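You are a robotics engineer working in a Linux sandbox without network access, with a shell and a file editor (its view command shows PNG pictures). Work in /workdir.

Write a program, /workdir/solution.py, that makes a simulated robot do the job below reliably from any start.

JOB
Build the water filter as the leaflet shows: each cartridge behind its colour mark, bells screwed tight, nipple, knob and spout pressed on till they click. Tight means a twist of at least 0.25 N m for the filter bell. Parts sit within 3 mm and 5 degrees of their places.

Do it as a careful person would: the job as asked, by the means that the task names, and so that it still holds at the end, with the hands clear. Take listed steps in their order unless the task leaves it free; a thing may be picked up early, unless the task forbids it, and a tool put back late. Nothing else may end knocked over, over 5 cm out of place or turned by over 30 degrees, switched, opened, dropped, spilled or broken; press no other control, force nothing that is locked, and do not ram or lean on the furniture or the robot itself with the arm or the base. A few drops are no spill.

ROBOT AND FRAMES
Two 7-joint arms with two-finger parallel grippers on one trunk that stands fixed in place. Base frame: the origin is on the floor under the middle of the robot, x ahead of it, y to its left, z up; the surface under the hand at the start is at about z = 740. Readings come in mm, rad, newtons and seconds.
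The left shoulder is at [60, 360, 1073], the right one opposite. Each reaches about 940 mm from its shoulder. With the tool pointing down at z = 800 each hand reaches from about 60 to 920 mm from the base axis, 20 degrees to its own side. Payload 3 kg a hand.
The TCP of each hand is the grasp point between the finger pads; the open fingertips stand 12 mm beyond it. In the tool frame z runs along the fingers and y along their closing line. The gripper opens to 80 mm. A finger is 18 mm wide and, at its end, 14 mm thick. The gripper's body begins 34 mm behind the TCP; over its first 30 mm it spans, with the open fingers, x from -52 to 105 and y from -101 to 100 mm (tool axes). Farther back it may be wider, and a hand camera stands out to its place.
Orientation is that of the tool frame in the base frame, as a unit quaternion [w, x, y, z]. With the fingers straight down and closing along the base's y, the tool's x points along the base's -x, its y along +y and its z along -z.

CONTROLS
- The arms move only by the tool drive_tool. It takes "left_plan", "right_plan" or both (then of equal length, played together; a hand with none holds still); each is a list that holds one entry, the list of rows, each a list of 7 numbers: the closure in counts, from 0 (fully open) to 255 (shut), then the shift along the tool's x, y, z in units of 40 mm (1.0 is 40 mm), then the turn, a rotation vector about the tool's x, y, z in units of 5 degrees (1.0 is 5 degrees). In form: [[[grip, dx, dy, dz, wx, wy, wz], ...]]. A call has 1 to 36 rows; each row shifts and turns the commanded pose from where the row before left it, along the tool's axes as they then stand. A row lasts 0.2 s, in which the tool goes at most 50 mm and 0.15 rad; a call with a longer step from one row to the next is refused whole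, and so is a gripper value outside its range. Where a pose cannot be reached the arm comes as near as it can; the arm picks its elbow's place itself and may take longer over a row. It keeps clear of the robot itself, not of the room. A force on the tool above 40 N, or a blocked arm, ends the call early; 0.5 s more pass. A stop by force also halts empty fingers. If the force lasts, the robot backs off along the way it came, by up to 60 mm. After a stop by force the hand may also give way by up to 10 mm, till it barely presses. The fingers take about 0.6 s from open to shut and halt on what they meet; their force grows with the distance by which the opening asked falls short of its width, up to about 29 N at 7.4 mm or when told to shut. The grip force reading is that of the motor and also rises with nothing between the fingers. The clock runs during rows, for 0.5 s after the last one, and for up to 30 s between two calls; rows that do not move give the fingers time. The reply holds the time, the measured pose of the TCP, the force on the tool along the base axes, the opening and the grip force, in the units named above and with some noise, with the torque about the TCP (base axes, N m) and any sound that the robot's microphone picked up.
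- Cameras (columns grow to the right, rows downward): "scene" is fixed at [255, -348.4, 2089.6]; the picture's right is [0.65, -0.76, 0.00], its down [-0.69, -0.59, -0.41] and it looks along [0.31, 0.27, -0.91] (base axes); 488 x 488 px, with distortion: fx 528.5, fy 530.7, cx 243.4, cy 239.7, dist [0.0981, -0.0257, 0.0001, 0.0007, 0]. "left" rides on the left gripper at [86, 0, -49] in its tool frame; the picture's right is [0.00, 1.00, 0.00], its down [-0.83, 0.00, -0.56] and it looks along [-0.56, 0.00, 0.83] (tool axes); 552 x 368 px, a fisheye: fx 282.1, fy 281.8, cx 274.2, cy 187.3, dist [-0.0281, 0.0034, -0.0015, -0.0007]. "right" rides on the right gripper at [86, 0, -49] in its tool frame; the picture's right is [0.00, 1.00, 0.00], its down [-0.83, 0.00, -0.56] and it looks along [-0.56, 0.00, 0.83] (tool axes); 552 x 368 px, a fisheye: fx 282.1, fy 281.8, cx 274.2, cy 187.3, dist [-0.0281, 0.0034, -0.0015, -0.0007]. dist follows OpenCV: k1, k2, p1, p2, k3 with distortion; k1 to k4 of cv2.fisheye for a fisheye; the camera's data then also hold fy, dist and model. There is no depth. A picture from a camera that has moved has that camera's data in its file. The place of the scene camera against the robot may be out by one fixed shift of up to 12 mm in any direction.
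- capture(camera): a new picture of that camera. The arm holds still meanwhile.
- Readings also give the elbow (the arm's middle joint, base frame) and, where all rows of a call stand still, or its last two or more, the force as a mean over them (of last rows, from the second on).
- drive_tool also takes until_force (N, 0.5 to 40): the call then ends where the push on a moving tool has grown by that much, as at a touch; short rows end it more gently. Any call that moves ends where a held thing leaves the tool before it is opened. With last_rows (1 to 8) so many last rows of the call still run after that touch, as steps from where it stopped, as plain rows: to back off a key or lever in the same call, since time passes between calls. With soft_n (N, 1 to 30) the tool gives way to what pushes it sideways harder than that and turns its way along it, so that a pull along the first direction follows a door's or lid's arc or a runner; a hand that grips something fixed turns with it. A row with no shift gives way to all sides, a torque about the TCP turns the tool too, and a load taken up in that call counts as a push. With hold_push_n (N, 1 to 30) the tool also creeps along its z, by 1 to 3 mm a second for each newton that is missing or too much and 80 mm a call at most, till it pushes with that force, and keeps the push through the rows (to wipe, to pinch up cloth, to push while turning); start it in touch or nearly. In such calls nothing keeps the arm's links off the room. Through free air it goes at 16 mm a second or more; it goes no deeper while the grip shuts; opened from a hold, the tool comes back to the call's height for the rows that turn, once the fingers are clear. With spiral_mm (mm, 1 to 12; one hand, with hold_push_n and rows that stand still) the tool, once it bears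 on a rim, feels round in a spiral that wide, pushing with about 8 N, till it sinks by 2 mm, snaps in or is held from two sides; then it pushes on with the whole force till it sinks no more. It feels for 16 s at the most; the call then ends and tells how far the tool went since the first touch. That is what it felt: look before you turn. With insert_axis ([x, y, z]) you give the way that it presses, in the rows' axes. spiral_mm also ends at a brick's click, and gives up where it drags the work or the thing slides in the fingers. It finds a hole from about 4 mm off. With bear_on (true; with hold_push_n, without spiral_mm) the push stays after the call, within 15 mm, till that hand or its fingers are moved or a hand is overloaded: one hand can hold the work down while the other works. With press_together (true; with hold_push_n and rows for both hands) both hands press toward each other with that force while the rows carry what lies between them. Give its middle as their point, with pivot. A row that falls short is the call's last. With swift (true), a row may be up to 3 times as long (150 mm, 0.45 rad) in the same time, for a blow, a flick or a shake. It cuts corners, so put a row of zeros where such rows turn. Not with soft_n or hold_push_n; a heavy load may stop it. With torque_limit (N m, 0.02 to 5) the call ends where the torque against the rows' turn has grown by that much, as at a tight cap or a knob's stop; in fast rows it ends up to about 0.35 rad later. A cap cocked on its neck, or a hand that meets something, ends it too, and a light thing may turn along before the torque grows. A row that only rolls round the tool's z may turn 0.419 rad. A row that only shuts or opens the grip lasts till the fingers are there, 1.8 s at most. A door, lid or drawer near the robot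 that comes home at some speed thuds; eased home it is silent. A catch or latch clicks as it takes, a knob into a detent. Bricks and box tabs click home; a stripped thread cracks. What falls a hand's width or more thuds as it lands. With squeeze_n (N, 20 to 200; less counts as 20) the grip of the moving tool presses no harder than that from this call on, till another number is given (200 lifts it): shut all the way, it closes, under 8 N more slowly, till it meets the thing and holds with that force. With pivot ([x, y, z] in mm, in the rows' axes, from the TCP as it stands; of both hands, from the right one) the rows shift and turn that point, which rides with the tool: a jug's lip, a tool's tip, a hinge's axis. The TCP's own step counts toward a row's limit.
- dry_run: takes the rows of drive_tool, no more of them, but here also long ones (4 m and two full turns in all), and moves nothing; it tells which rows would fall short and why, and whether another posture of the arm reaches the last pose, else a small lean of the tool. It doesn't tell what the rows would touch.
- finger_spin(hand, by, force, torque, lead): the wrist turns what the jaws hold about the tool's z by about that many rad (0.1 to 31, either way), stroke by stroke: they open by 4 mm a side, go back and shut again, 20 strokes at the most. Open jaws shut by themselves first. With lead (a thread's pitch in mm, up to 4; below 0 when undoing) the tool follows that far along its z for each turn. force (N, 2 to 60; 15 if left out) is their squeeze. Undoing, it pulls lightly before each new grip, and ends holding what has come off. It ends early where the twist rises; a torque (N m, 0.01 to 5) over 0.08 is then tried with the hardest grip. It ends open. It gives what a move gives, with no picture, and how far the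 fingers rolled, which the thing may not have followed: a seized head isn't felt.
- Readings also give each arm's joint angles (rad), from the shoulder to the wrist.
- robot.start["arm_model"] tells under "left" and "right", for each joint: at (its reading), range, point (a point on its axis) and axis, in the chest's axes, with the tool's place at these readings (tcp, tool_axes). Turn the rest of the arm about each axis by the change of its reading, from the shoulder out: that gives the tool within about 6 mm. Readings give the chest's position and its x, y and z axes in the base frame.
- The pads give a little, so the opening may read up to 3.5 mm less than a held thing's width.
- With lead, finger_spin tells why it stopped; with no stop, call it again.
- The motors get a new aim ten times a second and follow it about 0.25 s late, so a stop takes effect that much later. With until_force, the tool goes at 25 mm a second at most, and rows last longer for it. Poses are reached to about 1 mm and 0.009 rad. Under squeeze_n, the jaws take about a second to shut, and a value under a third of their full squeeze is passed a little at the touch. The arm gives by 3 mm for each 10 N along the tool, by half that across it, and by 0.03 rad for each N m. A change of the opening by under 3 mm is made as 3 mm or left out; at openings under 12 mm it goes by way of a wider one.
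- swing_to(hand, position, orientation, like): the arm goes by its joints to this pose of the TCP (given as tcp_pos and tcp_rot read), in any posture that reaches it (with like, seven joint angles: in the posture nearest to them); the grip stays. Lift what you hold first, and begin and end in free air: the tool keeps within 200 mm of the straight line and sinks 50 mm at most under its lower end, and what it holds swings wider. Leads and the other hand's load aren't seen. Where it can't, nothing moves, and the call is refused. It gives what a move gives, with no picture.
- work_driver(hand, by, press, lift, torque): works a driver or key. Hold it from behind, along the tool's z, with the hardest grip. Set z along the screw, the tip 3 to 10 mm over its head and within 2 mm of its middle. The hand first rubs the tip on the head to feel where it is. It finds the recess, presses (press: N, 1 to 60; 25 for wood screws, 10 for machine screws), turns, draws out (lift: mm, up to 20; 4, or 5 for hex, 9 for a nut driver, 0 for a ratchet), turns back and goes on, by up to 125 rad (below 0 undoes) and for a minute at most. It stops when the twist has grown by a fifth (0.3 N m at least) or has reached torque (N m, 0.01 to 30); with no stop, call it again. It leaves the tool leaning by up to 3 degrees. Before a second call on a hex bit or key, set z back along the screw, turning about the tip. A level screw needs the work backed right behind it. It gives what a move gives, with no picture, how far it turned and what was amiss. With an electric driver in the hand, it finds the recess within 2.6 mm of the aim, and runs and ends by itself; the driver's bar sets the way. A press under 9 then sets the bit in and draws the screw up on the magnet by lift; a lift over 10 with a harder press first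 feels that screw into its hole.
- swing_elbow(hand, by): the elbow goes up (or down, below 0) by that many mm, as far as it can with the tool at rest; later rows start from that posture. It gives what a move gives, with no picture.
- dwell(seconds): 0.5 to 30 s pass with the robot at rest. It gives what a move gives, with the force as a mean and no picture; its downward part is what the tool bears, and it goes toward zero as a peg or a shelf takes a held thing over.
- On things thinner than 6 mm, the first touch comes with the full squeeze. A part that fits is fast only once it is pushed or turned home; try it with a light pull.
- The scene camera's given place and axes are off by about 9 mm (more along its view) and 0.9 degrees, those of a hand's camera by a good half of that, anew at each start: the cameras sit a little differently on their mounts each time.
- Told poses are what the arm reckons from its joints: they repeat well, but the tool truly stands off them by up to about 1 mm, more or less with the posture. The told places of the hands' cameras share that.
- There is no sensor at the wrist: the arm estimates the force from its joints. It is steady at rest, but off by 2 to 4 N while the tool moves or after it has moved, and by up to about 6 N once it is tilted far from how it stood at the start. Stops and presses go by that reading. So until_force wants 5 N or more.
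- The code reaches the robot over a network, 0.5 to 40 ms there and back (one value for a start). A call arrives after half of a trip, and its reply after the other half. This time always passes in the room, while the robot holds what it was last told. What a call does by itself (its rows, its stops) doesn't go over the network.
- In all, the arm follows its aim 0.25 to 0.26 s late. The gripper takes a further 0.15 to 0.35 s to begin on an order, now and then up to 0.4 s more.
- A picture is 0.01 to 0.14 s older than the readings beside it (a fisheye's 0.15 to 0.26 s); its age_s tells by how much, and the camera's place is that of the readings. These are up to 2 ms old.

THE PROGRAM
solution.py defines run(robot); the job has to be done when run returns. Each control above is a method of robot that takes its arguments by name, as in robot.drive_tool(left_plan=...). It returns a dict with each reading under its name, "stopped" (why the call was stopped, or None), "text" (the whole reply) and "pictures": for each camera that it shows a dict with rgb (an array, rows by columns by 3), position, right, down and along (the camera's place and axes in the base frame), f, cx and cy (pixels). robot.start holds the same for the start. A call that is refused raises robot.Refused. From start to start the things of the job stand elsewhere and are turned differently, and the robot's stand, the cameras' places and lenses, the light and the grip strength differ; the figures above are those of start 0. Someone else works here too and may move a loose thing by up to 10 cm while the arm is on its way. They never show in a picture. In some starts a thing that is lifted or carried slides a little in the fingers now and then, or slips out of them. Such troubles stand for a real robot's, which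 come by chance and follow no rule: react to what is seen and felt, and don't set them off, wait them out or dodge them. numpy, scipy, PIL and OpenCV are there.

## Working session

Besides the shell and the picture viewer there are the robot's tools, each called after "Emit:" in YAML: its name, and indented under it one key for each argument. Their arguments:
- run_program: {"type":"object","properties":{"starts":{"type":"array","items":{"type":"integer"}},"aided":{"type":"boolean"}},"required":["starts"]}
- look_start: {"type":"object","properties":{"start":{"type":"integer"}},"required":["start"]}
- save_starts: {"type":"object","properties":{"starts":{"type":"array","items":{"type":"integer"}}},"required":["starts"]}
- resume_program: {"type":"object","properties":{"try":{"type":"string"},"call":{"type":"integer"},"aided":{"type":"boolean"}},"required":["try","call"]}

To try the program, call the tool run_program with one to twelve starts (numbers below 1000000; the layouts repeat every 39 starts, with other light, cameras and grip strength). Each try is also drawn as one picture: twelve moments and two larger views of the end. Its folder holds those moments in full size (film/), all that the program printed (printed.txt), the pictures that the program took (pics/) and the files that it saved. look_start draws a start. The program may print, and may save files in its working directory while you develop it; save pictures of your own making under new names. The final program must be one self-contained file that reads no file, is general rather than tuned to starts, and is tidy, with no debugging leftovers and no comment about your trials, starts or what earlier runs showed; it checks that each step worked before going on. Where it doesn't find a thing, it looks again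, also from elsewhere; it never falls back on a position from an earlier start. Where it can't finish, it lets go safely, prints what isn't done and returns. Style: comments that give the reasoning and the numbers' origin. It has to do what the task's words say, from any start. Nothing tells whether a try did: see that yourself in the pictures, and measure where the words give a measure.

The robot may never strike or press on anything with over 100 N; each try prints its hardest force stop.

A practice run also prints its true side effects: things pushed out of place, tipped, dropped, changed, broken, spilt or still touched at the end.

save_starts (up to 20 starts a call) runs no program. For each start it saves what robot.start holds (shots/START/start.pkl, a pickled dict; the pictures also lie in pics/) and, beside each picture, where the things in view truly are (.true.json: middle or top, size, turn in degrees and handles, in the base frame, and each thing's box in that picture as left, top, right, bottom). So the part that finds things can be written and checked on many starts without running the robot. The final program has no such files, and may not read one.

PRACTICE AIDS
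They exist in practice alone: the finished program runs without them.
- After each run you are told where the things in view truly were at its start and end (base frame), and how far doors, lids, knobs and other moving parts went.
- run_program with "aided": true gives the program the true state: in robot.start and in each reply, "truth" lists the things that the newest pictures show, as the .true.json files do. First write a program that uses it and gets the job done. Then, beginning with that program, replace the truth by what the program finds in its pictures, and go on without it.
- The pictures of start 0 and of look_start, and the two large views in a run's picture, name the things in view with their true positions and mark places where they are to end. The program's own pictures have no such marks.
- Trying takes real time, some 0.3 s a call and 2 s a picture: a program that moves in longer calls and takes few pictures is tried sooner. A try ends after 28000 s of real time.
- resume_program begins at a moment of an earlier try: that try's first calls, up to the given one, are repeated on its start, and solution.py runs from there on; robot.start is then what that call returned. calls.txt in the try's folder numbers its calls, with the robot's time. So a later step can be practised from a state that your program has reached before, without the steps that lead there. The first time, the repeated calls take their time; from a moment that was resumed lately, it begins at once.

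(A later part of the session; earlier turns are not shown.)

```bash
cd /workdir; cat dev/p1_head.py dev/p2_shapes.py dev/p3_vision.py
```

```text
"""Builds the water filter: seal rings, cartridges, bells, then nipple, knob and spout.

Things are found with the hand cameras, by laying the outline of each part's known shape
over the edges in the picture. Lengths are in mm, angles in degrees, poses are 4 x 4 matrices.
"""
import re
from collections import namedtuple
from dataclasses import dataclass, field, replace
from functools import cached_property

import cv2
import numpy as np
from scipy.ndimage import gaussian_filter
from scipy.spatial.transform import Rotation


# ---------------------------------------------------------------- geometry

def frame(origin=(0, 0, 0), axes=np.eye(3)):
    pose = np.eye(4)
    pose[:3, :3], pose[:3, 3] = axes, origin
    return pose


def turn(rotvec):
    return Rotation.from_rotvec(rotvec, degrees=True).as_matrix()


def upright(x, y, z, yaw=0.0):
    return frame((x, y, z), turn([0, 0, yaw]))


def apply(pose, points):
    return np.asarray(points, float) @ pose[:3, :3].T + pose[:3, 3]


def inverse(pose):
    return frame(-pose[:3, :3].T @ pose[:3, 3], pose[:3, :3].T)


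def nudge(pose, twist, pivot):
    """The pose shifted by twist[:3] and turned by twist[3:] about the point pivot."""
    return frame(pivot + twist[:3], turn(twist[3:])) @ frame(-np.asarray(pivot)) @ pose


def rotvec_of(pose):
    return Rotation.from_matrix(pose[:3, :3]).as_rotvec(degrees=True)


def at_height(pose, z):
    return frame((pose[0, 3], pose[1, 3], z), pose[:3, :3])


def raised(pose, rise):
    return frame((0, 0, rise)) @ pose


def lean_of(pose):
    return np.degrees(np.arccos(np.clip(pose[2, 2], -1, 1)))


def yaw_of(pose):
    return np.degrees(np.arctan2(pose[1, 0], pose[0, 0]))


def unit(v):
    return v / (np.linalg.norm(v, axis=-1, keepdims=True) + 1e-9)


def gap(a, b):
    """Distance between two points as seen from above."""
    return float(np.hypot(a[0] - b[0], a[1] - b[1]))


# ---------------------------------------------------------------- shapes

# An upright cylinder of a part. The letters in `edges` tell which of its edges show well:
# s its two sides, f the near half of its foot, n and b the near and the back half of its top
# rim; with o it is opaque and hides what lies behind it.
Drum = namedtuple("Drum", "r low high edges x y", defaults=(0.0, 0.0))
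# A spot of colour at height z, r from the axis (x, y) on the side that faces the camera.
Spot = namedtuple("Spot", "colour r z x y", defaults=(0.0, 0.0))
TUBE_R = 5.0


@dataclass
class Shape:
    """A part about the middle of its foot: drums, straight edges, the middle line of a bent
    tube, and spots of colour that tell it from things of a like outline."""
    drums: list
    spots: list = field(default_factory=list)
    lines: list = field(default_factory=list)
    tube: list = field(default_factory=list)

    def outline(self, eye):
        """Points on the edges that show from `eye` (own frame), and the edges' directions."""
        spacing = np.linalg.norm(eye) / 90      # about 3 px
        pieces = [segment(a, b, spacing) for a, b in self.lines]
        for d in self.drums:
            facing = np.arctan2(eye[1] - d.y, eye[0] - d.x)
            side = np.arccos(min(1.0, d.r / (gap(eye, (d.x, d.y)) + 1e-9)))
            if "s" in d.edges and side > 0.3:
                for a in (facing - side, facing + side):
                    x, y = d.x + d.r * np.cos(a), d.y + d.r * np.sin(a)
                    pieces.append(segment((x, y, d.low), (x, y, d.high), spacing))
            if "f" in d.edges:
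                pieces.append(arc(d, d.low, facing, side, spacing))
            if "n" in d.edges:
                pieces.append(arc(d, d.high, facing, side, spacing))
            if "b" in d.edges and eye[2] > d.high:
                pieces.append(arc(d, d.high, facing + np.pi, np.pi - side, spacing))
        for a, b in zip(self.tube, self.tube[1:]):
            middle, along = segment(a, b, 1.5 * spacing)
            across = np.cross(along, unit(middle - eye))
            clear = np.linalg.norm(across, axis=1) > 0.4    # a tube seen end on has no sides
            pieces += [((middle + s * TUBE_R * unit(across))[clear], along[clear]) for s in (-1, 1)]
        points, along = (np.vstack(column) for column in zip(*pieces))
        seen = ~self.hides(points, eye, -0.4)    # shrunk, so that it does not hide its own edges
        return points[seen], along[seen]

    def posts(self, pose):
        """The shape as upright posts for the hand to stay clear of: rows of x, y, top, radius."""
        tops = [(d.x, d.y, d.high, d.r) for d in self.drums] + [(x, y, z + TUBE_R, TUBE_R) for x, y, z in self.tube]
        return np.c_[apply(pose, np.array(tops)[:, :3]), np.array(tops)[:, 3]]

    def solid(self, margin):
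        """The shape, grown, as something that hides but has no edges to go by."""
        return Shape([Drum(d.r + margin, d.low - margin, d.high + margin, "o", d.x, d.y) for d in self.drums], tube=self.tube)

    def hides(self, points, eye, margin):
        """Which of the points lie behind this shape, grown by `margin` (all in its own frame)."""
        ray = eye - points
        rise = np.where(np.abs(ray[:, 2]) < 1e-6, 1e-6, ray[:, 2])
        hidden = np.zeros(len(points), bool)
        for d in self.drums:
            if "o" in d.edges:
                ends = (np.array([[d.low - margin], [d.high + margin]]) - points[:, 2]) / rise
                first, last = np.maximum(ends.min(0), 0), np.minimum(ends.max(0), 1)
                to_axis = np.array([d.x, d.y]) - points[:, :2]
                t = (to_axis * ray[:, :2]).sum(1) / ((ray[:, :2] ** 2).sum(1) + 1e-9)
                miss = to_axis - np.clip(t, first, last)[:, None] * ray[:, :2]
                hidden |= (first < last) & (np.linalg.norm(miss, axis=1) < d.r + margin)
        for a, b in zip(self.tube, self.tube[1:]):
            for centre in segment(a, b, 4.0)[0]:
                t = np.clip(((centre - points) * ray).sum(1) / (ray ** 2).sum(1), 0, 1)
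                hidden |= np.linalg.norm(points + t[:, None] * ray - centre, axis=1) < TUBE_R + margin
        return hidden


def fractions(length, spacing):
    n = int(np.ceil(length / spacing))
    return (np.arange(n) + 0.5) / max(n, 1)


def segment(a, b, spacing):
    a, b = np.array(a, float), np.array(b, float)
    t = fractions(np.linalg.norm(b - a), spacing)
    return a + t[:, None] * (b - a), np.tile(unit(b - a), (len(t), 1))


def arc(drum, z, middle, half, spacing):
    a = middle + half * (2 * fractions(2 * half * drum.r, spacing) - 1)
    c, s = np.cos(a), np.sin(a)
    return (np.stack([drum.x + drum.r * c, drum.y + drum.r * s, z + 0 * a], 1),
            np.stack([-s, c, 0 * a], 1))


# ---------------------------------------------------------------- vision

# Colours go by the ratios of their channels, wide enough for any colour cast, and by their
# brightness, where 1 is that of the palest tenth of the picture.
COLOURS = {
    "blue": lambda r, g, b: (b > 1.45 * r + 0.03) & (b > 1.1 * g),
    "brass": lambda r, g, b: (b < 0.6 * r) & (g > 0.45 * r) & (g < 1.15 * r),
    "orange": lambda r, g, b: (b < 0.55 * r) & (g < 0.8 * r),
    "white": lambda r, g, b: (g > 0.42) & (b > 0.6 * r) & (np.maximum(g, b) < 1.25 * r),
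    "black": lambda r, g, b: (g < 0.42) & (b > 0.5 * r - 0.03) & (np.maximum(g, b) < 1.35 * r + 0.03),
    "dark": lambda r, g, b: (g < 0.68) & (np.maximum(g, b) < 1.22 * r + 0.03),
}

Edges = namedtuple("Edges", "view points found normals weights")
Sighting = namedtuple("Sighting", "pose score")


class View:
    """One picture of a hand's fisheye camera, with the hand's state at that moment."""

    def __init__(self, picture, tool, opening, mount):
        self.rgb = cv2.GaussianBlur(picture["rgb"].astype(np.float32), (0, 0), 0.7)
        axes = Rotation.from_matrix(np.array([picture[k] for k in ("right", "down", "along")]).T)
        self.told = frame(picture["position"], axes.as_matrix())
        self.focal = np.array([picture["f"], picture["fy"]])
        self.centre = np.array([picture["cx"], picture["cy"]])
        self.bend = [*picture["dist"][::-1], 1.0]
        self.tool, self.opening = tool, opening
        self.in_front = []      # (shape, pose) of things that may hide what is looked for
        self.set_mount(mount)

    def set_mount(self, mount):
        """`mount` is the camera's true pose in the frame of its told one."""
        self.camera = self.told @ mount
        self.eye = self.camera[:3, 3]
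        # Usable: inside the lens circle and off the fingers. A finger is its tip (18 x 14 mm)
        # and the link that flares out from it toward the gripper's body.
        self.usable = np.zeros(self.rgb.shape[:2], np.uint8)
        cv2.circle(self.usable, tuple(int(c) for c in self.centre), 290, 1, -1)
        self.usable[:3] = self.usable[-3:] = self.usable[:, :3] = self.usable[:, -3:] = 0
        for side in (-1, 1):
            for section in (((-1, 13), (15, 13), (18, -8), (-1, -8)), ((6, -6), (18, -2), (48, -34), (22, -34))):
                corners = [(x, side * (self.opening / 2 + y), z) for x in (-10, 10) for y, z in section]
                hull = cv2.convexHull(np.int32(np.round(self.project(apply(self.tool, corners)))))
                cv2.fillConvexPoly(self.usable, hull, 0)

    def project(self, points):
        p = (points - self.eye) @ self.camera[:3, :3]
        off = np.hypot(p[..., 0], p[..., 1]) + 1e-9
        angle = np.arctan2(off, p[..., 2])
        return p[..., :2] * (angle * np.polyval(self.bend, angle ** 2) / off)[..., None] * self.focal + self.centre

    def pixels(self, points):
        """Row and column indices of the points; those outside land on the unusable border."""
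        uv = np.rint(self.project(points)).astype(int)
        return np.clip(uv[..., 1], 0, len(self.rgb) - 1), np.clip(uv[..., 0], 0, self.rgb.shape[1] - 1)

    @cached_property
    def tones(self):
        return self.rgb / np.percentile(self.rgb[self.usable > 0].mean(1), 90)

    @cached_property
    def directions(self):
        """For each pixel, the doubled angle of the colour's gradient as a complex number. Its
        size nears 1 on any edge with a step of over a tenth of the brightness there."""
        gx, gy = (cv2.Sobel(self.rgb, cv2.CV_32F, *d, scale=1 / 8) for d in ((1, 0), (0, 1)))
        xx, yy, xy = (cv2.GaussianBlur((a * b).sum(2), (0, 0), 0.6) for a, b in ((gx, gx), (gy, gy), (gx, gy)))
        floor = (1.5 + 0.05 * self.rgb.mean(2)) ** 2
        return (xx - yy + 2j * xy) / (xx + yy + floor)

    def normals(self, points, along):
        tangent = unit(self.project(points + 0.1 * along) - self.project(points))
        return tangent[..., ::-1] * (-1, 1)

    def outline(self, shape, pose):
        """The shape's outline: points and directions in its own frame, and normals in the picture."""
        points, along = shape.outline(apply(inverse(pose), self.eye))
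        world = apply(pose, points)
        seen = np.ones(len(points), bool)
        for other, place in self.in_front:
            if other is not shape:
                back = inverse(place)
                seen &= ~other.solid(1.5).hides(apply(back, world), apply(back, self.eye), 0.5)
        return points[seen], along[seen], self.normals(world[seen], along[seen] @ pose[:3, :3].T)

    def agreement(self, points, normals, blur=0.0):
        """For each outline in the stack, how well the picture's edges run along it (0 to 1).
        An outline that is mostly out of view scores low."""
        at = self.pixels(points)
        usable = self.usable[at]
        directions = gaussian_filter(self.directions, blur)[at]
        agree = (directions * (normals[..., 0] - 1j * normals[..., 1]) ** 2).real
        return (agree * usable).sum(1) / np.maximum(usable.sum(1), max(0.5 * points.shape[1], 12))

    def scores(self, shape, pose, shifts):
        points, _, normals = self.outline(shape, pose)
        return self.agreement(apply(pose, points) + np.asarray(shifts)[:, None], normals)

    def score(self, shape, pose):
        return float(self.scores(shape, pose, [(0, 0, 0)])[0])

    def coloured(self, shape, pose, shifts):
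        """For each shift of the pose: do most of the shape's spots in view have their colour?"""
        right, seen = np.zeros((2, len(shifts)))
        for spot in shape.spots:
            axis = apply(pose, (spot.x, spot.y, spot.z)) + shifts
            toward = self.eye - axis
            at = self.pixels(axis + spot.r * unit(toward - np.outer(toward @ pose[:3, 2], pose[:3, 2])))
            right += COLOURS[spot.colour](*self.tones[at].T) * self.usable[at]
            seen += self.usable[at]
        return right >= 0.7 * np.maximum(seen, min(1, len(shape.spots)))

    def grid(self, point, *ranges):
        """Shifts within the given ranges of x, y and z, about 1.3 px apart as seen at the point."""
        step = 1.3 * np.linalg.norm(point - self.eye) / self.focal[0]
        ticks = [np.arange(np.ceil(low / step), high / step + 0.01) * step for low, high in ranges]
        return np.stack(np.meshgrid(*ticks), -1).reshape(-1, 3)

    def scan(self, shape, poses, shifts):
        """Sightings of the shape at any of the poses under any of the shifts, the best first."""
        hits = []
        for pose in poses:
            likely = shifts[self.coloured(shape, pose, shifts)]
            # The outline changes little within 40 mm, so one serves each tile of that size.
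            tiles, member = np.unique(np.rint(likely / 40) * 40, axis=0, return_inverse=True)
            for i, tile in enumerate(tiles):
                inside = likely[member.ravel() == i]
                scores = self.scores(shape, frame(tile) @ pose, inside - tile)
                hits.append(Sighting(frame(inside[scores.argmax()]) @ pose, float(scores.max())))
        best = []
        for hit in sorted(hits, key=lambda h: -h.score):
            if all(gap(hit.pose[:3, 3], b.pose[:3, 3]) > 25 for b in best):
                best.append(hit)
        return best

    def search(self, shape, guess, reach, turns=(0,), rises=(0,)):
        """Scans within `reach` of the guess, turned about the vertical and raised as listed."""
        poses = [nudge(guess, np.array([0, 0, rise, 0, 0, angle]), guess[:3, 3]) for angle in turns for rise in rises]
        return self.scan(shape, poses, self.grid(guess[:3, 3], (-reach, reach), (-reach, reach), (0, 0)))

    def match(self, shape, pose, span):
        """Finds, across each point of the outline, the edge that lies within `span` px."""
        points, _, normals = self.outline(shape, pose)
        world = apply(pose, points)
        keep = self.usable[self.pixels(world)] > 0
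        if not keep.any():
            return Edges(self, points[keep], normals[keep], normals[keep], np.zeros(0))
        points, normals, uv = points[keep], normals[keep], self.project(world[keep])
        steps = np.arange(-span - 0.75, span + 0.76, 0.25)
        profile = 0
        for aside in (-1, 0, 1):
            at = uv[:, None] + steps[:, None] * normals[:, None] + aside * normals[:, None, ::-1] * [1, -1]
            profile = profile + cv2.remap(self.rgb, np.float32(at), None, cv2.INTER_CUBIC) / 3
        slope = np.linalg.norm(profile[:, 4:] - profile[:, :-4], axis=2)
        before, peak, after, steps = slope[:, :-2], slope[:, 1:-1], slope[:, 2:], steps[3:-3]
        strength = peak / (1.5 + 0.05 * profile.mean((1, 2)))[:, None]
        merit = np.sqrt(strength) * np.exp(-0.5 * (steps / span) ** 2) * (peak >= before) * (peak > after)
        pick = np.arange(len(uv)), merit.argmax(1)
        vertex = (before - after)[pick] / np.minimum((before - 2 * peak + after)[pick], -1e-6)
        offset = steps[pick[1]] + 0.125 * np.clip(vertex, -1, 1)
        weights = np.clip(strength[pick] / 2 - 0.2, 0, 1) * (merit[pick] > 0)
        return Edges(self, points, uv + offset[:, None] * normals, normals, weights)


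def hunt(views, shape, pose, hinge, low, high):
    """The pose that fits best among those shifted along and turned about the axes of `hinge`
    within these bounds. That is too many for a grid, so the best of some random draws are
    scattered afresh, ever more finely, on ever sharper edges."""
    chance, low, high = np.random.default_rng(0), np.array(low), np.array(high)
    local = inverse(hinge) @ pose
    outlines = [view.outline(shape, pose)[:2] for view in views]
    twists = chance.uniform(low, high, (10000, 6))
    for scatter in (0.1, 0.07, 0.05, 0.035, 0.025, 0.015, 0.01, 0.0):
        axes = (hinge[:3, :3] @ turn(twists[:, 3:])).transpose(0, 2, 1)
        origins = apply(hinge, twists[:, None, :3])
        scores = 0
        for view, (points, along) in zip(views, outlines):
            world = apply(local, points) @ axes + origins
            scores = scores + view.agreement(world, view.normals(world, along @ local[:3, :3].T @ axes), 30 * scatter)
        best = twists[np.argsort(-scores)[:40]]
        twists = np.clip(chance.normal(best.repeat(30, 0), scatter * (high - low)), low, high)
    return hinge @ frame(best[0, :3], turn(best[0, 3:])) @ local


def fit(views, shape, pose, slack, pivot=(0, 0, 0), expected=None):
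    """Refines a pose on the edges of all the views, and scores it in the last of them. `slack`
    tells how far the shape's point `pivot` may plausibly lie off the expected pose (by default
    the given one) along the shape's x, y and z, and how far it may be turned about them."""
    expected = pose if expected is None else expected
    for span in (3, 2, 1.5):
        pose = solve([view.match(shape, pose, span) for view in views], pose, expected, slack, pivot, span)[0]
    return Sighting(pose, views[-1].score(shape, pose))


def solve(matches, pose, expected, slack, pivot, span, mount=None):
    """Gauss-Newton on the distances (px) between outline and edges, with Cauchy weights against
    stray edges. If a camera mount is given, it is solved for as well. Returns pose and mount."""
    sigma = np.r_[np.maximum(slack, 1e-3), (10, 10, 10, 1, 1, 1) if mount is not None else np.full(6, 1e-3)]
    prior = np.kron(np.eye(4), expected[:3, :3].T) / sigma[:, None]
    for scale in np.array([3, 1.5, 1, 1]) * max(0.35, span / 5):
        centre = apply(pose, pivot)
        drift = np.r_[centre - apply(expected, pivot), rotvec_of(pose @ inverse(expected)), np.zeros(6)]
        rows, errors = [prior], [prior @ drift]
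        for view, points, found, normals, weights in matches:
            world = apply(pose, points)
            uv = view.project(world)
            error = ((uv - found) * normals).sum(1)
            slope = np.stack([((view.project(world + 0.01 * e) - uv) * normals).sum(1) * 100 for e in np.eye(3)], 1)
            axes = view.camera[:3, :3]
            row = np.hstack([slope, np.radians(np.cross(world - centre, slope)),
                             -slope @ axes, -np.radians(np.cross(world - view.eye, slope)) @ axes])
            trust = weights / np.sqrt(1 + (error / scale) ** 2)
            rows.append(row * trust[:, None])
            errors.append(error * trust)
        step = -np.linalg.lstsq(np.vstack(rows), np.concatenate(errors), rcond=None)[0]
        pose = nudge(pose, step[:6], centre)
        if mount is not None:
            mount = mount @ frame(step[6:9], turn(step[9:]))
            for edges in matches:
                edges.view.set_mount(mount)
    return pose, mount
```

```bash
cd /workdir; cat dev/p4_kit.py dev/p5_hand.py
```

```text
# ---------------------------------------------------------------- the kit
# The sizes are the kit's own, measured off its parts. The base's frame lies on the table under
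# its middle, x along the row of necks from IN to OUT, y toward its back.

TABLE = 740.0
CLEAR = TABLE + 185     # hands and loads cross at this height, 25 mm over a mounted bell
DECK = 34.0     # the base's top face
THREAD = 45.0   # a bell's foot where it comes to rest on the neck's thread
NECKS = [(-86, 24), (0, 24), (86, 24)]
INLET, VALVE, OUTLET = (-112.3, -42.9), (43.1, -42.9), (112.3, -42.9)
MARKS = [(x - 30, -65, 19) for x, _ in NECKS]   # the colour marks on the front label

BASE = Shape(
    drums=[Drum(*d, *at) for at in NECKS for d in ((23.3, DECK, 48, "sfbo"), (19.6, 48, 48, "nb"), (6.5, 48, 56, "so"))]
    + [Drum(*d, *at) for at in (INLET, OUTLET) for d in ((10.8, DECK, 48, "sfbo"), (6, 48, 48, "nb"))]
    + [Drum(9.8, DECK, 40.8, "sfbo", *VALVE), Drum(3.8, 41, 51, "so", *VALVE)],
    spots=[Spot("blue", 9, 40, *INLET), Spot("blue", 9, 40, *OUTLET), Spot("blue", 8, 38, *VALVE)],
    lines=[((-129, y, DECK), (129, y, DECK)) for y in (-64.9, 62.9)]
    + [((x, -60, DECK), (x, 58, DECK)) for x in (-133.7, 133.7)])

# The two rails that the rings lie across, about the middle of a ring.
RAILS = Shape([], lines=[((-45, y, 0), (45, y, 0)) for y in (-17.5, -12.5, 12.5, 17.5)])


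@dataclass(eq=False)
class Part:
    name: str
    shape: Shape
    count: int
    rest: float         # its foot above the table, in the tray
    entry: float        # its foot above the table where it meets the rim of its place
    seat: float         # its foot above the table once it is home
    hold: float         # the fingertips' lowest point above its foot
    width: float        # the opening that the jaws read on it
    opening: float      # the opening that leaves room round it and beside its neighbours
    tilt: float = 0.0   # the least lean of the hand toward the robot
    sag: float = 0.0    # how far it leans toward its own x, in the tray
    turns: range = range(1)     # the headings to search, for a part that is not round

    @property
    def is_round(self):
        return len(self.turns) == 1

    def resting(self, x, y, heading):
        return upright(x, y, TABLE + self.rest, heading) @ frame(axes=turn([0, self.sag, 0]))


def cartridge(colour):
    shape = Shape([Drum(17.9, 0, 96.6, "sfbo"), Drum(7.3, 96.6, 96.6, "nb")],
                  [Spot(colour, 18, z) for z in (20, 40, 60, 80)])
    return Part(f"{colour} cartridge", shape, 1, rest=4, entry=58, seat=DECK, hold=69, width=35.4, opening=56)


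def swan_neck():
    """The spout's middle line: up the stem, round two bends, down to the mouth (along +x)."""
    quarter = np.radians(np.linspace(0, 90, 7))
    return ([(0, 0, 36.4)] + [(30.9 * (1 - np.cos(a)), 0, 108.5 + 30.9 * np.sin(a)) for a in quarter]
            + [(43.9 + 18.3 * np.sin(a), 0, 121.1 + 18.3 * np.cos(a)) for a in quarter] + [(62.2, 0, 103)])


RING = Part("seal ring", Shape([Drum(28.6, 0.2, 3.8, "sfb"), Drum(25.2, 0.2, 0.2, "b"), Drum(25.2, 3.8, 3.8, "n")],
                               [Spot("dark", 27.5, 3), Spot("dark", -26, 3)]),
            3, rest=12, entry=48, seat=DECK, hold=-1.5, width=5.3, opening=20, tilt=12)
CARTRIDGES = {colour: cartridge(colour) for colour in ("white", "black", "orange")}
BELL = Part("bell", Shape([Drum(28.8, 0, 16.5, "sfo"), Drum(26.4, 16.5, 16.5, "n"), Drum(26, 16, 95, "o"),
                           Drum(28.6, 95, 116.6, "sfbo"), Drum(18, 116, 122, "o")],
                          [Spot("blue", 28.8, 8), Spot("blue", 28.6, 106), Spot("blue", 0, 121)]),
            3, rest=4, entry=48, seat=38, hold=98, width=57.5, opening=72)
NIPPLE = Part("nipple", Shape([Drum(9.9, 12.2, 28.5, "sfbo"), Drum(5.2, 28.5, 49.5, "so"), Drum(4.3, 49.5, 49.5, "b")],
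                              [Spot("brass", 9.9, 24), Spot("brass", 5, 38)]),
              1, rest=6, entry=48, seat=36, hold=29.5, width=9.5, opening=36, tilt=25)
KNOB = Part("knob", Shape([Drum(13.3, 0, 21.1, "sfbo")], [Spot("blue", 13, 10), Spot("blue", 0, 21)]),
            1, rest=4, entry=53, seat=40, hold=3.5, width=26.4, opening=48, tilt=15)
SPOUT = Part("spout", Shape([Drum(9.9, 13.4, 36.4, "sfbo")], [Spot("dark", 12, 5)], tube=swan_neck()),
             1, rest=5, entry=48, seat=36, hold=94.5, width=9.5, opening=36, sag=2.5, turns=range(-30, 31, 3))


# ---------------------------------------------------------------- hands

class Trouble(Exception):
    """Something went amiss that a fresh attempt may cure."""


def aiming(heading, tilt, roll=0.0):
    """Tool axes with the fingers leaning out along `heading`; unrolled, they close level across it."""
    return turn([0, 0, heading]) @ turn([0, -tilt, 0]) @ turn([0, 0, roll]) @ np.diag([-1.0, 1.0, -1.0])


def grasp_at(height, tilt, heading=0.0, aside=0.0):
    """The tool's pose in a part's frame that sets the pads astride the part's axis, with the
    fingertips' lowest corner at `height`. The 17 mm pads have their middle 2.9 mm beyond the TCP."""
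    drop = 9.1 * np.cos(np.radians(tilt)) + 9 * np.sin(np.radians(tilt))
    return frame((0, aside, height + drop), aiming(heading, tilt)) @ frame((0, 0, -2.9))


def standing_off(tool, point):
    """The tool's pose drawn back level, if need be, till the point lies well inside the picture.
    The camera looks 34 degrees beyond the fingers and sees 37 degrees to either side of that."""
    eye, ahead = apply(tool, (86, 0, -49)), unit(-tool[:3, 0] * (1, 1, 0))
    wanted = (eye[2] - point[2]) * np.tan(np.radians(180 - lean_of(tool) + 20))
    return frame(-ahead * max(0, wanted - (point - eye) @ ahead)) @ tool


def headroom(tool, opening, posts):
    """How far the hand, coming down to this pose, stays from the nearest of the posts."""
    half = opening / 2
    boxes = [((-25, -101, -45), (25, 101, -34)), ((-32, -101, -105), (32, 101, -45)),     # body
             ((-53, -17, -88), (-32, 17, -42)), ((32, -22, -90), (112, 22, -48))]         # camera and its mount
    for s in (-1, 1):
        boxes += [((-9, s * half, -8), (9, s * (half + 16), 12)), ((-9, s * half, -34), (9, s * (half + 40), -18))]
    points = apply(tool, np.vstack([
        np.stack(np.meshgrid(*(np.linspace(a, b, int(abs(b - a) / 10) + 2) for a, b in zip(*box))), -1).reshape(-1, 3)
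        for box in boxes]))
    beside = np.linalg.norm(points[:, None, :2] - posts[:, :2], axis=2) - posts[:, 3]
    return np.maximum(beside, points[:, None, 2] - posts[:, 2]).min()


class Hand:
    """One arm with its gripper and camera. Rows are steps from the commanded pose, `aim`, which
    runs ahead of the measured `pose` while the hand presses on something."""

    def __init__(self, robot, side):
        self.robot, self.side = robot, side
        self.outward = 1 if side == "left" else -1
        self.shoulder = np.array([60, 360 * self.outward, 1073])
        self.mount = np.eye(4)
        self.closure = 0
        self.clicked = False
        self.note(robot.start)
        self.aim = self.pose

    def note(self, reply):
        w, *xyz = reply[f"{self.side}_tcp_rot"]
        self.pose = frame(reply[f"{self.side}_tcp_pos"], Rotation.from_quat([*xyz, w]).as_matrix())
        self.opening = reply[f"{self.side}_opening"]
        self.roll = np.degrees(reply[f"{self.side}_joint angles"][6]) * self.outward    # the arms are mirrored
        self.push = reply.get(f"{self.side}_mean force", reply[f"{self.side}_wrist_force"])[2]
        self.clicked |= bool(re.search(r"heard:.*(snap|click)", reply["text"]))
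        return reply

    def still(self, count):
        return [[self.closure, 0, 0, 0, 0, 0, 0]] * count

    def rows_to(self, goal, step):
        """Rows of at most `step` mm and 8 degrees (a row may turn 8.6) from the aim to the goal."""
        way = inverse(self.aim) @ goal
        shift, spin = way[:3, 3], rotvec_of(way)
        count = int(max(1, np.ceil(np.linalg.norm(shift) / step - 1e-6), np.ceil(np.linalg.norm(spin) / 8)))
        self.aim = goal
        return [[self.closure, *(turn(-spin * i / count) @ shift / count / 40).tolist(), *(spin / count / 5).tolist()]
                for i in range(count)]

    def drive(self, rows, **options):
        """Plays the rows. Returns why they were stopped, or None."""
        for i in range(0, len(rows), 36):
            reply = self.note(self.robot.drive_tool(**{f"{self.side}_plan": [rows[i:i + 36]]}, **options))
            if reply["stopped"]:
                self.aim = self.pose
                return reply["stopped"]
        return None

    def move(self, *goals, step=45):
        """Moves through free air. The arm lags by a good row, so a still row after each leg
        keeps it from cutting the corner, and two at the end bring it to rest for a picture.
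        It stops up to a millimetre beside its aim, and much the same after the next short move;
        reckoning that move from the measured pose makes up for it."""
        rows = [row for goal in goals for row in self.rows_to(goal, step) + self.still(1)]
        stopped = self.drive(rows + self.still(1))
        self.aim = self.pose
        if stopped:
            raise Trouble(f"the {self.side} hand was {stopped}")
        if np.linalg.norm(self.pose[:3, 3] - goals[-1][:3, 3]) > 10:
            raise Trouble(f"the {self.side} hand fell short of its goal")

    def travel(self, goal, height):
        """Goes to the goal, with the TCP at `height` or above on the way across."""
        legs = [at_height(pose, height) for pose in (self.aim, goal) if pose[2, 3] < height - 1]
        self.move(*legs, goal)

    def lower(self, goal, force=8, step=5):
        """Goes down to the goal, or till the push has grown by `force`. True if it touched."""
        touched = self.drive(self.rows_to(goal, step) + self.still(2), until_force=force) is not None
        if touched:
            self.aim = at_height(goal, self.pose[2, 3])
        return touched

    def feel_for_hole(self):
        """Lets a part that bears on the rim of its place feel its way in, straight down."""
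        self.drive(self.still(3), hold_push_n=10, spiral_mm=5, insert_axis=(-self.pose[2, :3]).tolist())
        self.aim = self.pose

    def grip(self, opening, squeeze=200):
        self.closure = round(255 * (1 - opening / 80))
        self.drive(self.still(1), squeeze_n=squeeze)

    def holds(self, part):
        """The pads give, so the opening may read up to 3.5 mm under a held thing's width."""
        return self.closure == 255 and abs(self.opening - part.width) < min(3.5, part.width / 2)

    def look(self):
        return View(self.robot.capture(camera=self.side)["pictures"][self.side], self.pose, self.opening, self.mount)

    def park(self):
        """Up and back over its own tray, out of the other arm's way."""
        goal = frame((480, 380 * self.outward, 1060), aiming(0, 0))
        if gap(self.pose[:3, 3], goal[:3, 3]) > 20:
            self.travel(goal, CLEAR + 15)

    def heading_to(self, point):
        return np.degrees(np.arctan2(*(point - self.shoulder)[1::-1]))

    def tilt_to_reach(self, point, heights):
        """The least lean that lets the TCP stand over the point at all these heights. The wrist
        lies 207 mm behind the TCP and 88 mm toward the shoulder, and keeps 8 mm short of the
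        719 mm that the stretched arm spans."""
        tilts = np.radians(np.arange(35))[:, None]
        out = gap(point, self.shoulder) - 88 * np.cos(tilts) - 207 * np.sin(tilts)
        up = np.array(heights) + 207 * np.cos(tilts) - 88 * np.sin(tilts) - self.shoulder[2]
        return int((np.hypot(out, up).max(1) > 711).sum())
```

```bash
cd /workdir; sed -n 1,330p dev/p6_job.py
```

```text
# ---------------------------------------------------------------- the job

ATTEMPTS = 6


class Job:
    def __init__(self, robot):
        self.robot = robot
        self.left, self.right = Hand(robot, "left"), Hand(robot, "right")
        self.kit = {self.left: [RING, *CARTRIDGES.values(), NIPPLE], self.right: [BELL, KNOB, SPOUT]}
        self.base = None        # the base's pose, as last seen
        self.base_lost = False
        self.mounted = {}       # for each (part, place) on the base, the height of the part's foot
        self.trays = {}         # about where each hand's tray has its middle
        self.stock = {}         # (part, pose) of what was last seen in each hand's tray
        self.marks = []         # the colour in front of each neck
        self.grasp = None       # the tool's pose in the frame of the held part
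        self.source = None      # where the held part was taken from
        self.failures = 0       # in the present step
        self.delivered = False  # the present step's part has come as far as its place
        self.snapped = False    # and has clicked home

    def steps(self):
        """The leaflet's steps as (name, action). Each hand serves its farthest neck first, so
        that it never reaches over what it has already put on."""
        left, right = self.left, self.right
        yield "finding the base with the right hand", lambda: self.calibrate(right)
        yield "finding the base with the left hand", lambda: self.calibrate(left)
        for i in (2, 1, 0):
            yield f"seal ring {i + 1}", lambda i=i: self.drop_ring(left, NECKS[i])
        for i in (2, 1, 0):
            yield f"cartridge {i + 1}", lambda i=i: self.set_on(left, CARTRIDGES[self.marks[i]], NECKS[i], DECK)
        for i in (0, 1, 2):
            yield f"setting on bell {i + 1}", lambda i=i: self.set_on(right, BELL, NECKS[i], THREAD)
            yield f"screwing bell {i + 1} tight", lambda i=i: self.screw(NECKS[i])
        yield "nipple", lambda: self.press_on(left, NIPPLE, INLET)
        yield "knob", lambda: self.press_on(right, KNOB, VALVE)
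        yield "spout", lambda: self.press_on(right, SPOUT, OUTLET)

    # ------------------------------------------------------------ seeing the base

    def assembly(self, without=None):
        """The base's shape with what has been built onto it. Rings and cartridges have 1 to 2 mm
        of play, so their edges tell nothing about the base: they only hide, till a bell covers them."""
        drums = list(BASE.drums)
        for (part, at), foot in self.mounted.items():
            has_play = part is RING or part in CARTRIDGES.values()
            if (part, at) != without and not (has_play and (BELL, at) in self.mounted):
                drums += [Drum(d.r, d.low + foot, d.high + foot, d.edges, *at)
                          for d in (part.shape.solid(2) if has_play else part.shape).drums]
        return replace(BASE, drums=drums)

    def spot(self, at):
        return apply(self.base, (*at, DECK))

    def place_of(self, at, foot):
        """A part's pose on the base. The spout's arc, along its own x, points to the front."""
        return self.base @ upright(*at, foot, -90)

    def other(self, hand):
        return self.right if hand is self.left else self.left

    def take_turn(self, hand):
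        self.other(hand).park()
        if self.base_lost:
            self.find_base(hand)

    def find_base(self, hand):
        """Searches the table in front of the robot, from one viewpoint after another."""
        for x, y in np.roll([(560, 150), (480, 0), (620, 40)], -self.failures, axis=0):
            hand.travel(frame((x, y * hand.outward, 1060), aiming(0, 0)), 1040)
            hits = hand.look().search(self.assembly(), upright(700, 0, TABLE, -90), 250, range(-30, 31, 2))
            if hits and hits[0].score > 0.35:
                self.base, self.base_lost = hits[0].pose, False
                return
        raise Trouble("the base is not in view")

    def track_base(self, views):
        """Refits the base. It stands loose, and each arm sees it a millimetre or two apart."""
        shape = replace(self.assembly(), spots=[])
        seen = fit(views, shape, views[-1].search(shape, self.base, 8, range(-3, 4))[0].pose, (3, 3, 0.3, 0, 0, 1))
        self.base_lost = seen.score < 0.4
        if self.base_lost:
            raise Trouble("the base is not where it was")
        self.base = at_height(seen.pose, TABLE)

    def calibrate(self, hand):
        """The camera sits some millimetres off its told place. Pictures of the base from several
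        heights, headings and leans give both that offset and the base's pose."""
        self.base_lost = True
        self.take_turn(hand)
        centre = self.base[:3, 3]
        heading = hand.heading_to(centre)
        views, matches = [], []
        for back, z, yaw, tilt in ((110, 1020, heading / 2, 0), (70, 930, heading + 65, 0), (70, 930, heading - 65, 0),
                                   (80, 890, 0, 0), (60, 860, heading / 2, 22)):
            hand.move(at_height(frame(centre + turn([0, 0, heading]) @ (-back, 0, 0), aiming(yaw, tilt)), z))
            views.append(hand.look())
            for hit in views[-1].search(BASE, self.base, 22, (-2, 0, 2), (-10, -5, 0, 5, 10))[:1]:
                seen = fit(views[-1:], BASE, hit.pose, (5, 5, 5, 1, 1, 2))
                if seen.score > 0.45:
                    matches.append(views[-1].match(BASE, seen.pose, 1.5))
        base, mount = self.base, hand.mount
        for span in (30, 3, 2, 1.5):
            matches = matches if span > 2 else [view.match(BASE, base, span) for view in views]
            base, mount = solve(matches, base, self.base, (30, 30, 0, 0, 0, 10), (0, 0, 0), span, mount)
        if min(view.score(BASE, base) for view in views) < 0.45:
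            raise Trouble("the pictures of the base disagree")
        self.base, hand.mount = base, mount
        self.trays[hand] = apply(base, (-320 * hand.outward, 10, 0))
        self.read_marks(views[-1])
        if hand is self.right:
            self.survey(hand, 0)    # the left hand will work beside this tray before anything is taken from it

    def read_marks(self, view):
        """Of the three marks the orange one has the least blue; of the others, black is the darker."""
        tones = view.tones[view.pixels(apply(self.base, MARKS))]
        orange = np.argmin((tones[:, 2] + 0.05) / (tones[:, 0] + 0.05))
        black = min((i for i in range(3) if i != orange), key=lambda i: tones[i].sum())
        self.marks = ["orange" if i == orange else "black" if i == black else "white" for i in range(3)]

    # ------------------------------------------------------------ seeing the parts

    def loose(self, view, hand, part):
        """Where parts of this kind stand about the hand's tray, the surest first."""
        guess = part.resting(*self.trays[hand][:2], yaw_of(self.base))
        height = part.shape.posts(np.eye(4))[:, 2].max()
        poses = []
        for hit in view.search(part.shape, guess, 230, part.turns):
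            x, y, _ = apply(inverse(self.base), hit.pose[:3, 3])
            on_base = abs(x) < 145 and abs(y) < 75
            end_on = gap(hit.pose[:3, 3], view.eye) < 0.6 * height      # too few edges to tell by
            if hit.score > 0.45 and not on_base and not end_on:
                poses.append(hit.pose)
        return poses[:part.count - sum(p is part for p, _ in self.mounted)]

    def survey(self, hand, viewpoint):
        back, aside = [(110, 0), (180, 80), (150, -80), (40, 0)][viewpoint % 4]
        hand.travel(at_height(frame(self.trays[hand] + (-back, aside, 0), aiming(0, 0)), 1060), CLEAR + 15)
        view = hand.look()
        self.stock[hand] = [(part, pose) for part in self.kit[hand] for pose in self.loose(view, hand, part)]
        return view

    def find(self, hand, part):
        """Looks for the part from one viewpoint after another. Returns the picture and its pose."""
        for viewpoint in range(self.failures, self.failures + 4):
            view = self.survey(hand, viewpoint)
            for i, (kind, pose) in enumerate(self.stock[hand]):
                if kind is part:
                    del self.stock[hand][i]
                    return view, pose
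        raise Trouble(f"no {part.name} is in view")

    def sight(self, hand, part, pose, reach):
        """Looks at a standing part from close by, and returns its pose."""
        view = hand.look()
        shape = replace(part.shape, spots=[])   # colours are unsure in the hand's shadow
        hit = view.search(shape, pose, reach, (0,) if part.is_round else (-4, -2, 0, 2, 4))[0]
        seen = fit([view], shape, hit.pose, (5, 5, 0.2, 0, 0, 0) if part.is_round else (5, 5, 0.2, 2, 2, 5))
        if seen.score < 0.25:
            raise Trouble(f"the {part.name} is no longer where it was")
        return seen.pose

    def sight_held(self, hand, part, view):
        """Measures how the part sits in the fingers. One picture tells distances poorly, so it is
        taken to sit much as it was gripped, unless it fits clearly better after a slide between
        the pads or a swing about their closing line. A ring always shifts as it is pinched."""
        shape = replace(part.shape, spots=[])
        expected = hand.pose @ inverse(self.grasp)
        pads, pivot = apply(hand.pose, (0, 0, 2.9)), (0, 0, part.hold + 10)
        hinge = upright(*pads, np.degrees(np.arctan2(-hand.pose[0, 1], hand.pose[1, 1])))
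        start = view.scan(shape, [expected], view.grid(pads, (0, 0), (0, 0), (-3, 3)))[0].pose
        seen = moved = fit([view], shape, start, (0.2, 0.5, 2, 0.3, 0.2, 0 if part.is_round else 2), pivot, expected)
        if part.is_round:
            start = hunt([view], shape, expected, hinge, (-3, -1, -20, -2, -14, 0), (3, 1, 4, 2, 14, 0))
            moved = fit([view], shape, start, (1, 0.5, 6, 1.5, 4, 0), pivot, expected)
        elif seen.score < 0.55:
            # Once the pads are on its bend the spout swings and turns as well, and the mirror
            # images in its chrome pass for edges: that takes a second picture, from the side.
            views = [self.look_from_beside(hand), view]
            start = hunt(views, shape, expected, hinge, (-14, -2, -30, -3, -35, -16), (14, 2, 5, 3, 35, 16))
            moved = fit(views, shape, start, (1, 1, 1, 2, 2, 2), pivot)
        if moved.score > seen.score + (0 if part is RING else 0.15):
            seen = moved
        if seen.score < 0.25:
            raise Trouble(f"the {part.name} is not seen in the fingers")
        self.grasp = inverse(seen.pose) @ hand.pose
        view.in_front = [(shape, seen.pose)]

    def look_from_beside(self, hand):
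        """The other hand's picture of what this one holds, from 240 mm away."""
        other = self.other(hand)
        heading = -65 * other.outward
        other.grip(80)
        other.travel(frame(hand.pose[:3, 3] + turn([0, 0, heading]) @ (-240, 0, 40), aiming(heading, 40)), CLEAR + 15)
        view = other.look()
        other.park()
        return view

    def look_over(self, hand, at, height, swing=0, in_front=()):
        """Goes to look at a place on the base from above, and refits the base in that picture."""
        spot = self.spot(at)
        axes = aiming(hand.heading_to(spot) + swing, hand.tilt_to_reach(spot, (height,)))
        if hand.aim[2, 3] < CLEAR:
            hand.move(raised(hand.aim, 25), step=15)    # gently, off what was just let go
        hand.travel(standing_off(at_height(frame(spot, axes), height), spot), height)
        view = hand.look()
        view.in_front = in_front
        self.track_base([view])
        return view

    def inspect(self, hand, part, at, foot, rise=14):
        """Looks at a part that has been let go, with its foot expected at that height or up to
        `rise` above it. Returns its pose in the frame of that place, or None if it is not there."""
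        shape = replace(part.shape, spots=[])
        height = max(CLEAR + 15, TABLE + foot + part.hold + 80)
        view = self.look_over(hand, at, height, (0, 25, -25)[self.failures % 3], [(shape, self.place_of(at, foot))])
        view.in_front = [(self.assembly(without=(part, at)), self.base)]
        place, spin = self.place_of(at, foot), 0 if part.is_round else 12
        start = hunt([view], shape, place, place, (-1, -1, part.seat - foot - 1, -1, -1, -spin), (1, 1, rise, 1, 1, spin))
        seen = fit([view], shape, start, (0.5, 0.5, rise / 2, 2, 2, spin), expected=place)
        return inverse(place) @ seen.pose if seen.score > 0.3 else None

    # ------------------------------------------------------------ fetching

    def posts_round(self, point):
        """What stands on the base and in the trays, apart from what stands at this point."""
        posts = np.vstack([self.assembly().posts(self.base),
                           *(part.shape.posts(pose) for stock in self.stock.values() for part, pose in stock)])
        return posts[np.linalg.norm(posts[:, :2] - point[:2], axis=1) > 8]

    def best_heading(self, hand, part, pose, grasp):
        """Turns a round part's pose so that the hand points as nearly away from its shoulder as
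        it can with 10 mm of room all round, or else so that it has the most room."""
        posts, heading = self.posts_round(pose[:3, 3]), hand.heading_to(pose[:3, 3])

        def merit(angle):
            return min(headroom(upright(*pose[:3, 3], heading + angle) @ grasp, part.opening, posts), 10) - 0.03 * abs(angle)
        return upright(*pose[:3, 3], heading + max(range(-60, 61, 5), key=merit))

    def nearer(self, at):
        """The hand that can stand upright over this place."""
        return min(self.kit, key=lambda hand: gap(hand.shoulder, self.spot(at)))

    def pick(self, hand, part, at, view, pose):
        """Takes the part, with the hand already leaning as it will have to at the part's place."""
        heights = np.array([TABLE + part.seat, CLEAR]) + part.hold + 15
        tilt = max(part.tilt, *(hand.tilt_to_reach(p, heights) for p in (pose[:3, 3], self.spot(at))))
        if part is RING:
            # A ring is pinched by its wall, between the rails, on the side away from the tray's rim.
            pose = fit([view], part.shape, pose, (5, 5, 0.2, 0, 0, 0)).pose
            rails = view.search(RAILS, pose, 2, range(-20, 21))[0].pose
            pose = upright(*pose[:3, 3], yaw_of(rails) + 90)
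            grasp = grasp_at(part.hold, tilt, aside=np.copysign(26.7, self.trays[hand][1] - pose[1, 3]))
        elif part is SPOUT:
            # The arc passes under the camera, 20 degrees to one side so that the foot stays in view.
            grasp = grasp_at(part.hold, tilt, heading=200)
        else:
            grasp = grasp_at(part.hold, tilt)
            pose = self.best_heading(hand, part, pose, grasp)
        hand.grip(part.opening)
        hand.travel(raised(pose @ grasp, 80), CLEAR + 15)
        # Someone may move it meanwhile, so it is looked at on the way down. A black ring is then
        # in the hand's shadow: that tells whether it is there, but the picture from afar tells where.
        if part is RING:
            self.sight(hand, part, pose, 2)
        else:
            pose = self.sight(hand, part, pose, 14)
        hand.move(raised(pose @ grasp, 65))
        hand.lower(pose @ grasp)
        if hand.pose[2, 3] > (pose @ grasp)[2, 3] + 2:
            raise Trouble(f"the hand met something on its way to the {part.name}")
        if part is not RING:
            self.sight(hand, part, pose, 2)
        hand.grip(0, squeeze=20 if part is RING else 200)
        if not hand.holds(part):
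            hand.grip(part.opening)
            raise Trouble(f"the fingers missed the {part.name}")
        # The pads centre the part along their closing line; along the other axes it stays put.
        off = apply(inverse(hand.pose), (pose @ grasp)[:3, 3]) * (1, 0, 1)
        self.grasp, self.source = grasp @ frame(-off), pose
        hand.move(raised(hand.aim, 25), step=10)    # gently, out of its holder

    def bring(self, hand, part, at):
        """Fetches the part unless it is in hand, and lines it up 6 mm over its place. Part and
        place show in one picture, so what is left of the camera's error cancels."""
        if not hand.holds(part):
            self.delivered = False
            self.pick(hand, part, at, *self.find(hand, part))
        place = self.place_of(at, part.seat)
        if part is not SPOUT:
            place = self.best_heading(hand, part, place, self.grasp)
        place = inverse(self.base) @ at_height(place, TABLE)
        views = []

        def over(foot):
            return self.base @ raised(place, foot) @ self.grasp

        def measure():
            if not hand.holds(part):
                raise Trouble(f"the {part.name} slipped out")
            views.append(hand.look())
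            self.sight_held(hand, part, views[-1])
            self.track_base(views)

        high = over(CLEAR - TABLE)
        hand.travel(standing_off(high, self.spot(at)), high[2, 3])
        measure()
        self.delivered = True
        hand.move(over(CLEAR - TABLE), over(part.entry + 12))
        measure()
        hand.move(over(part.entry + 6))

    def foot(self, hand):
        """Height of the held part's foot above the table."""
        return (hand.pose @ inverse(self.grasp))[2, 3] - TABLE

    def left_there(self, hand, part, at, foot):
        """After a failed attempt: how the part stands at its place, if it was lost or let go there."""
        self.take_turn(hand)
        if self.delivered and not hand.holds(part):
            hand.grip(part.opening)
            return self.inspect(hand, part, at, foot)
        return None

    # ------------------------------------------------------------ building

    def drop_ring(self, hand, at):
```

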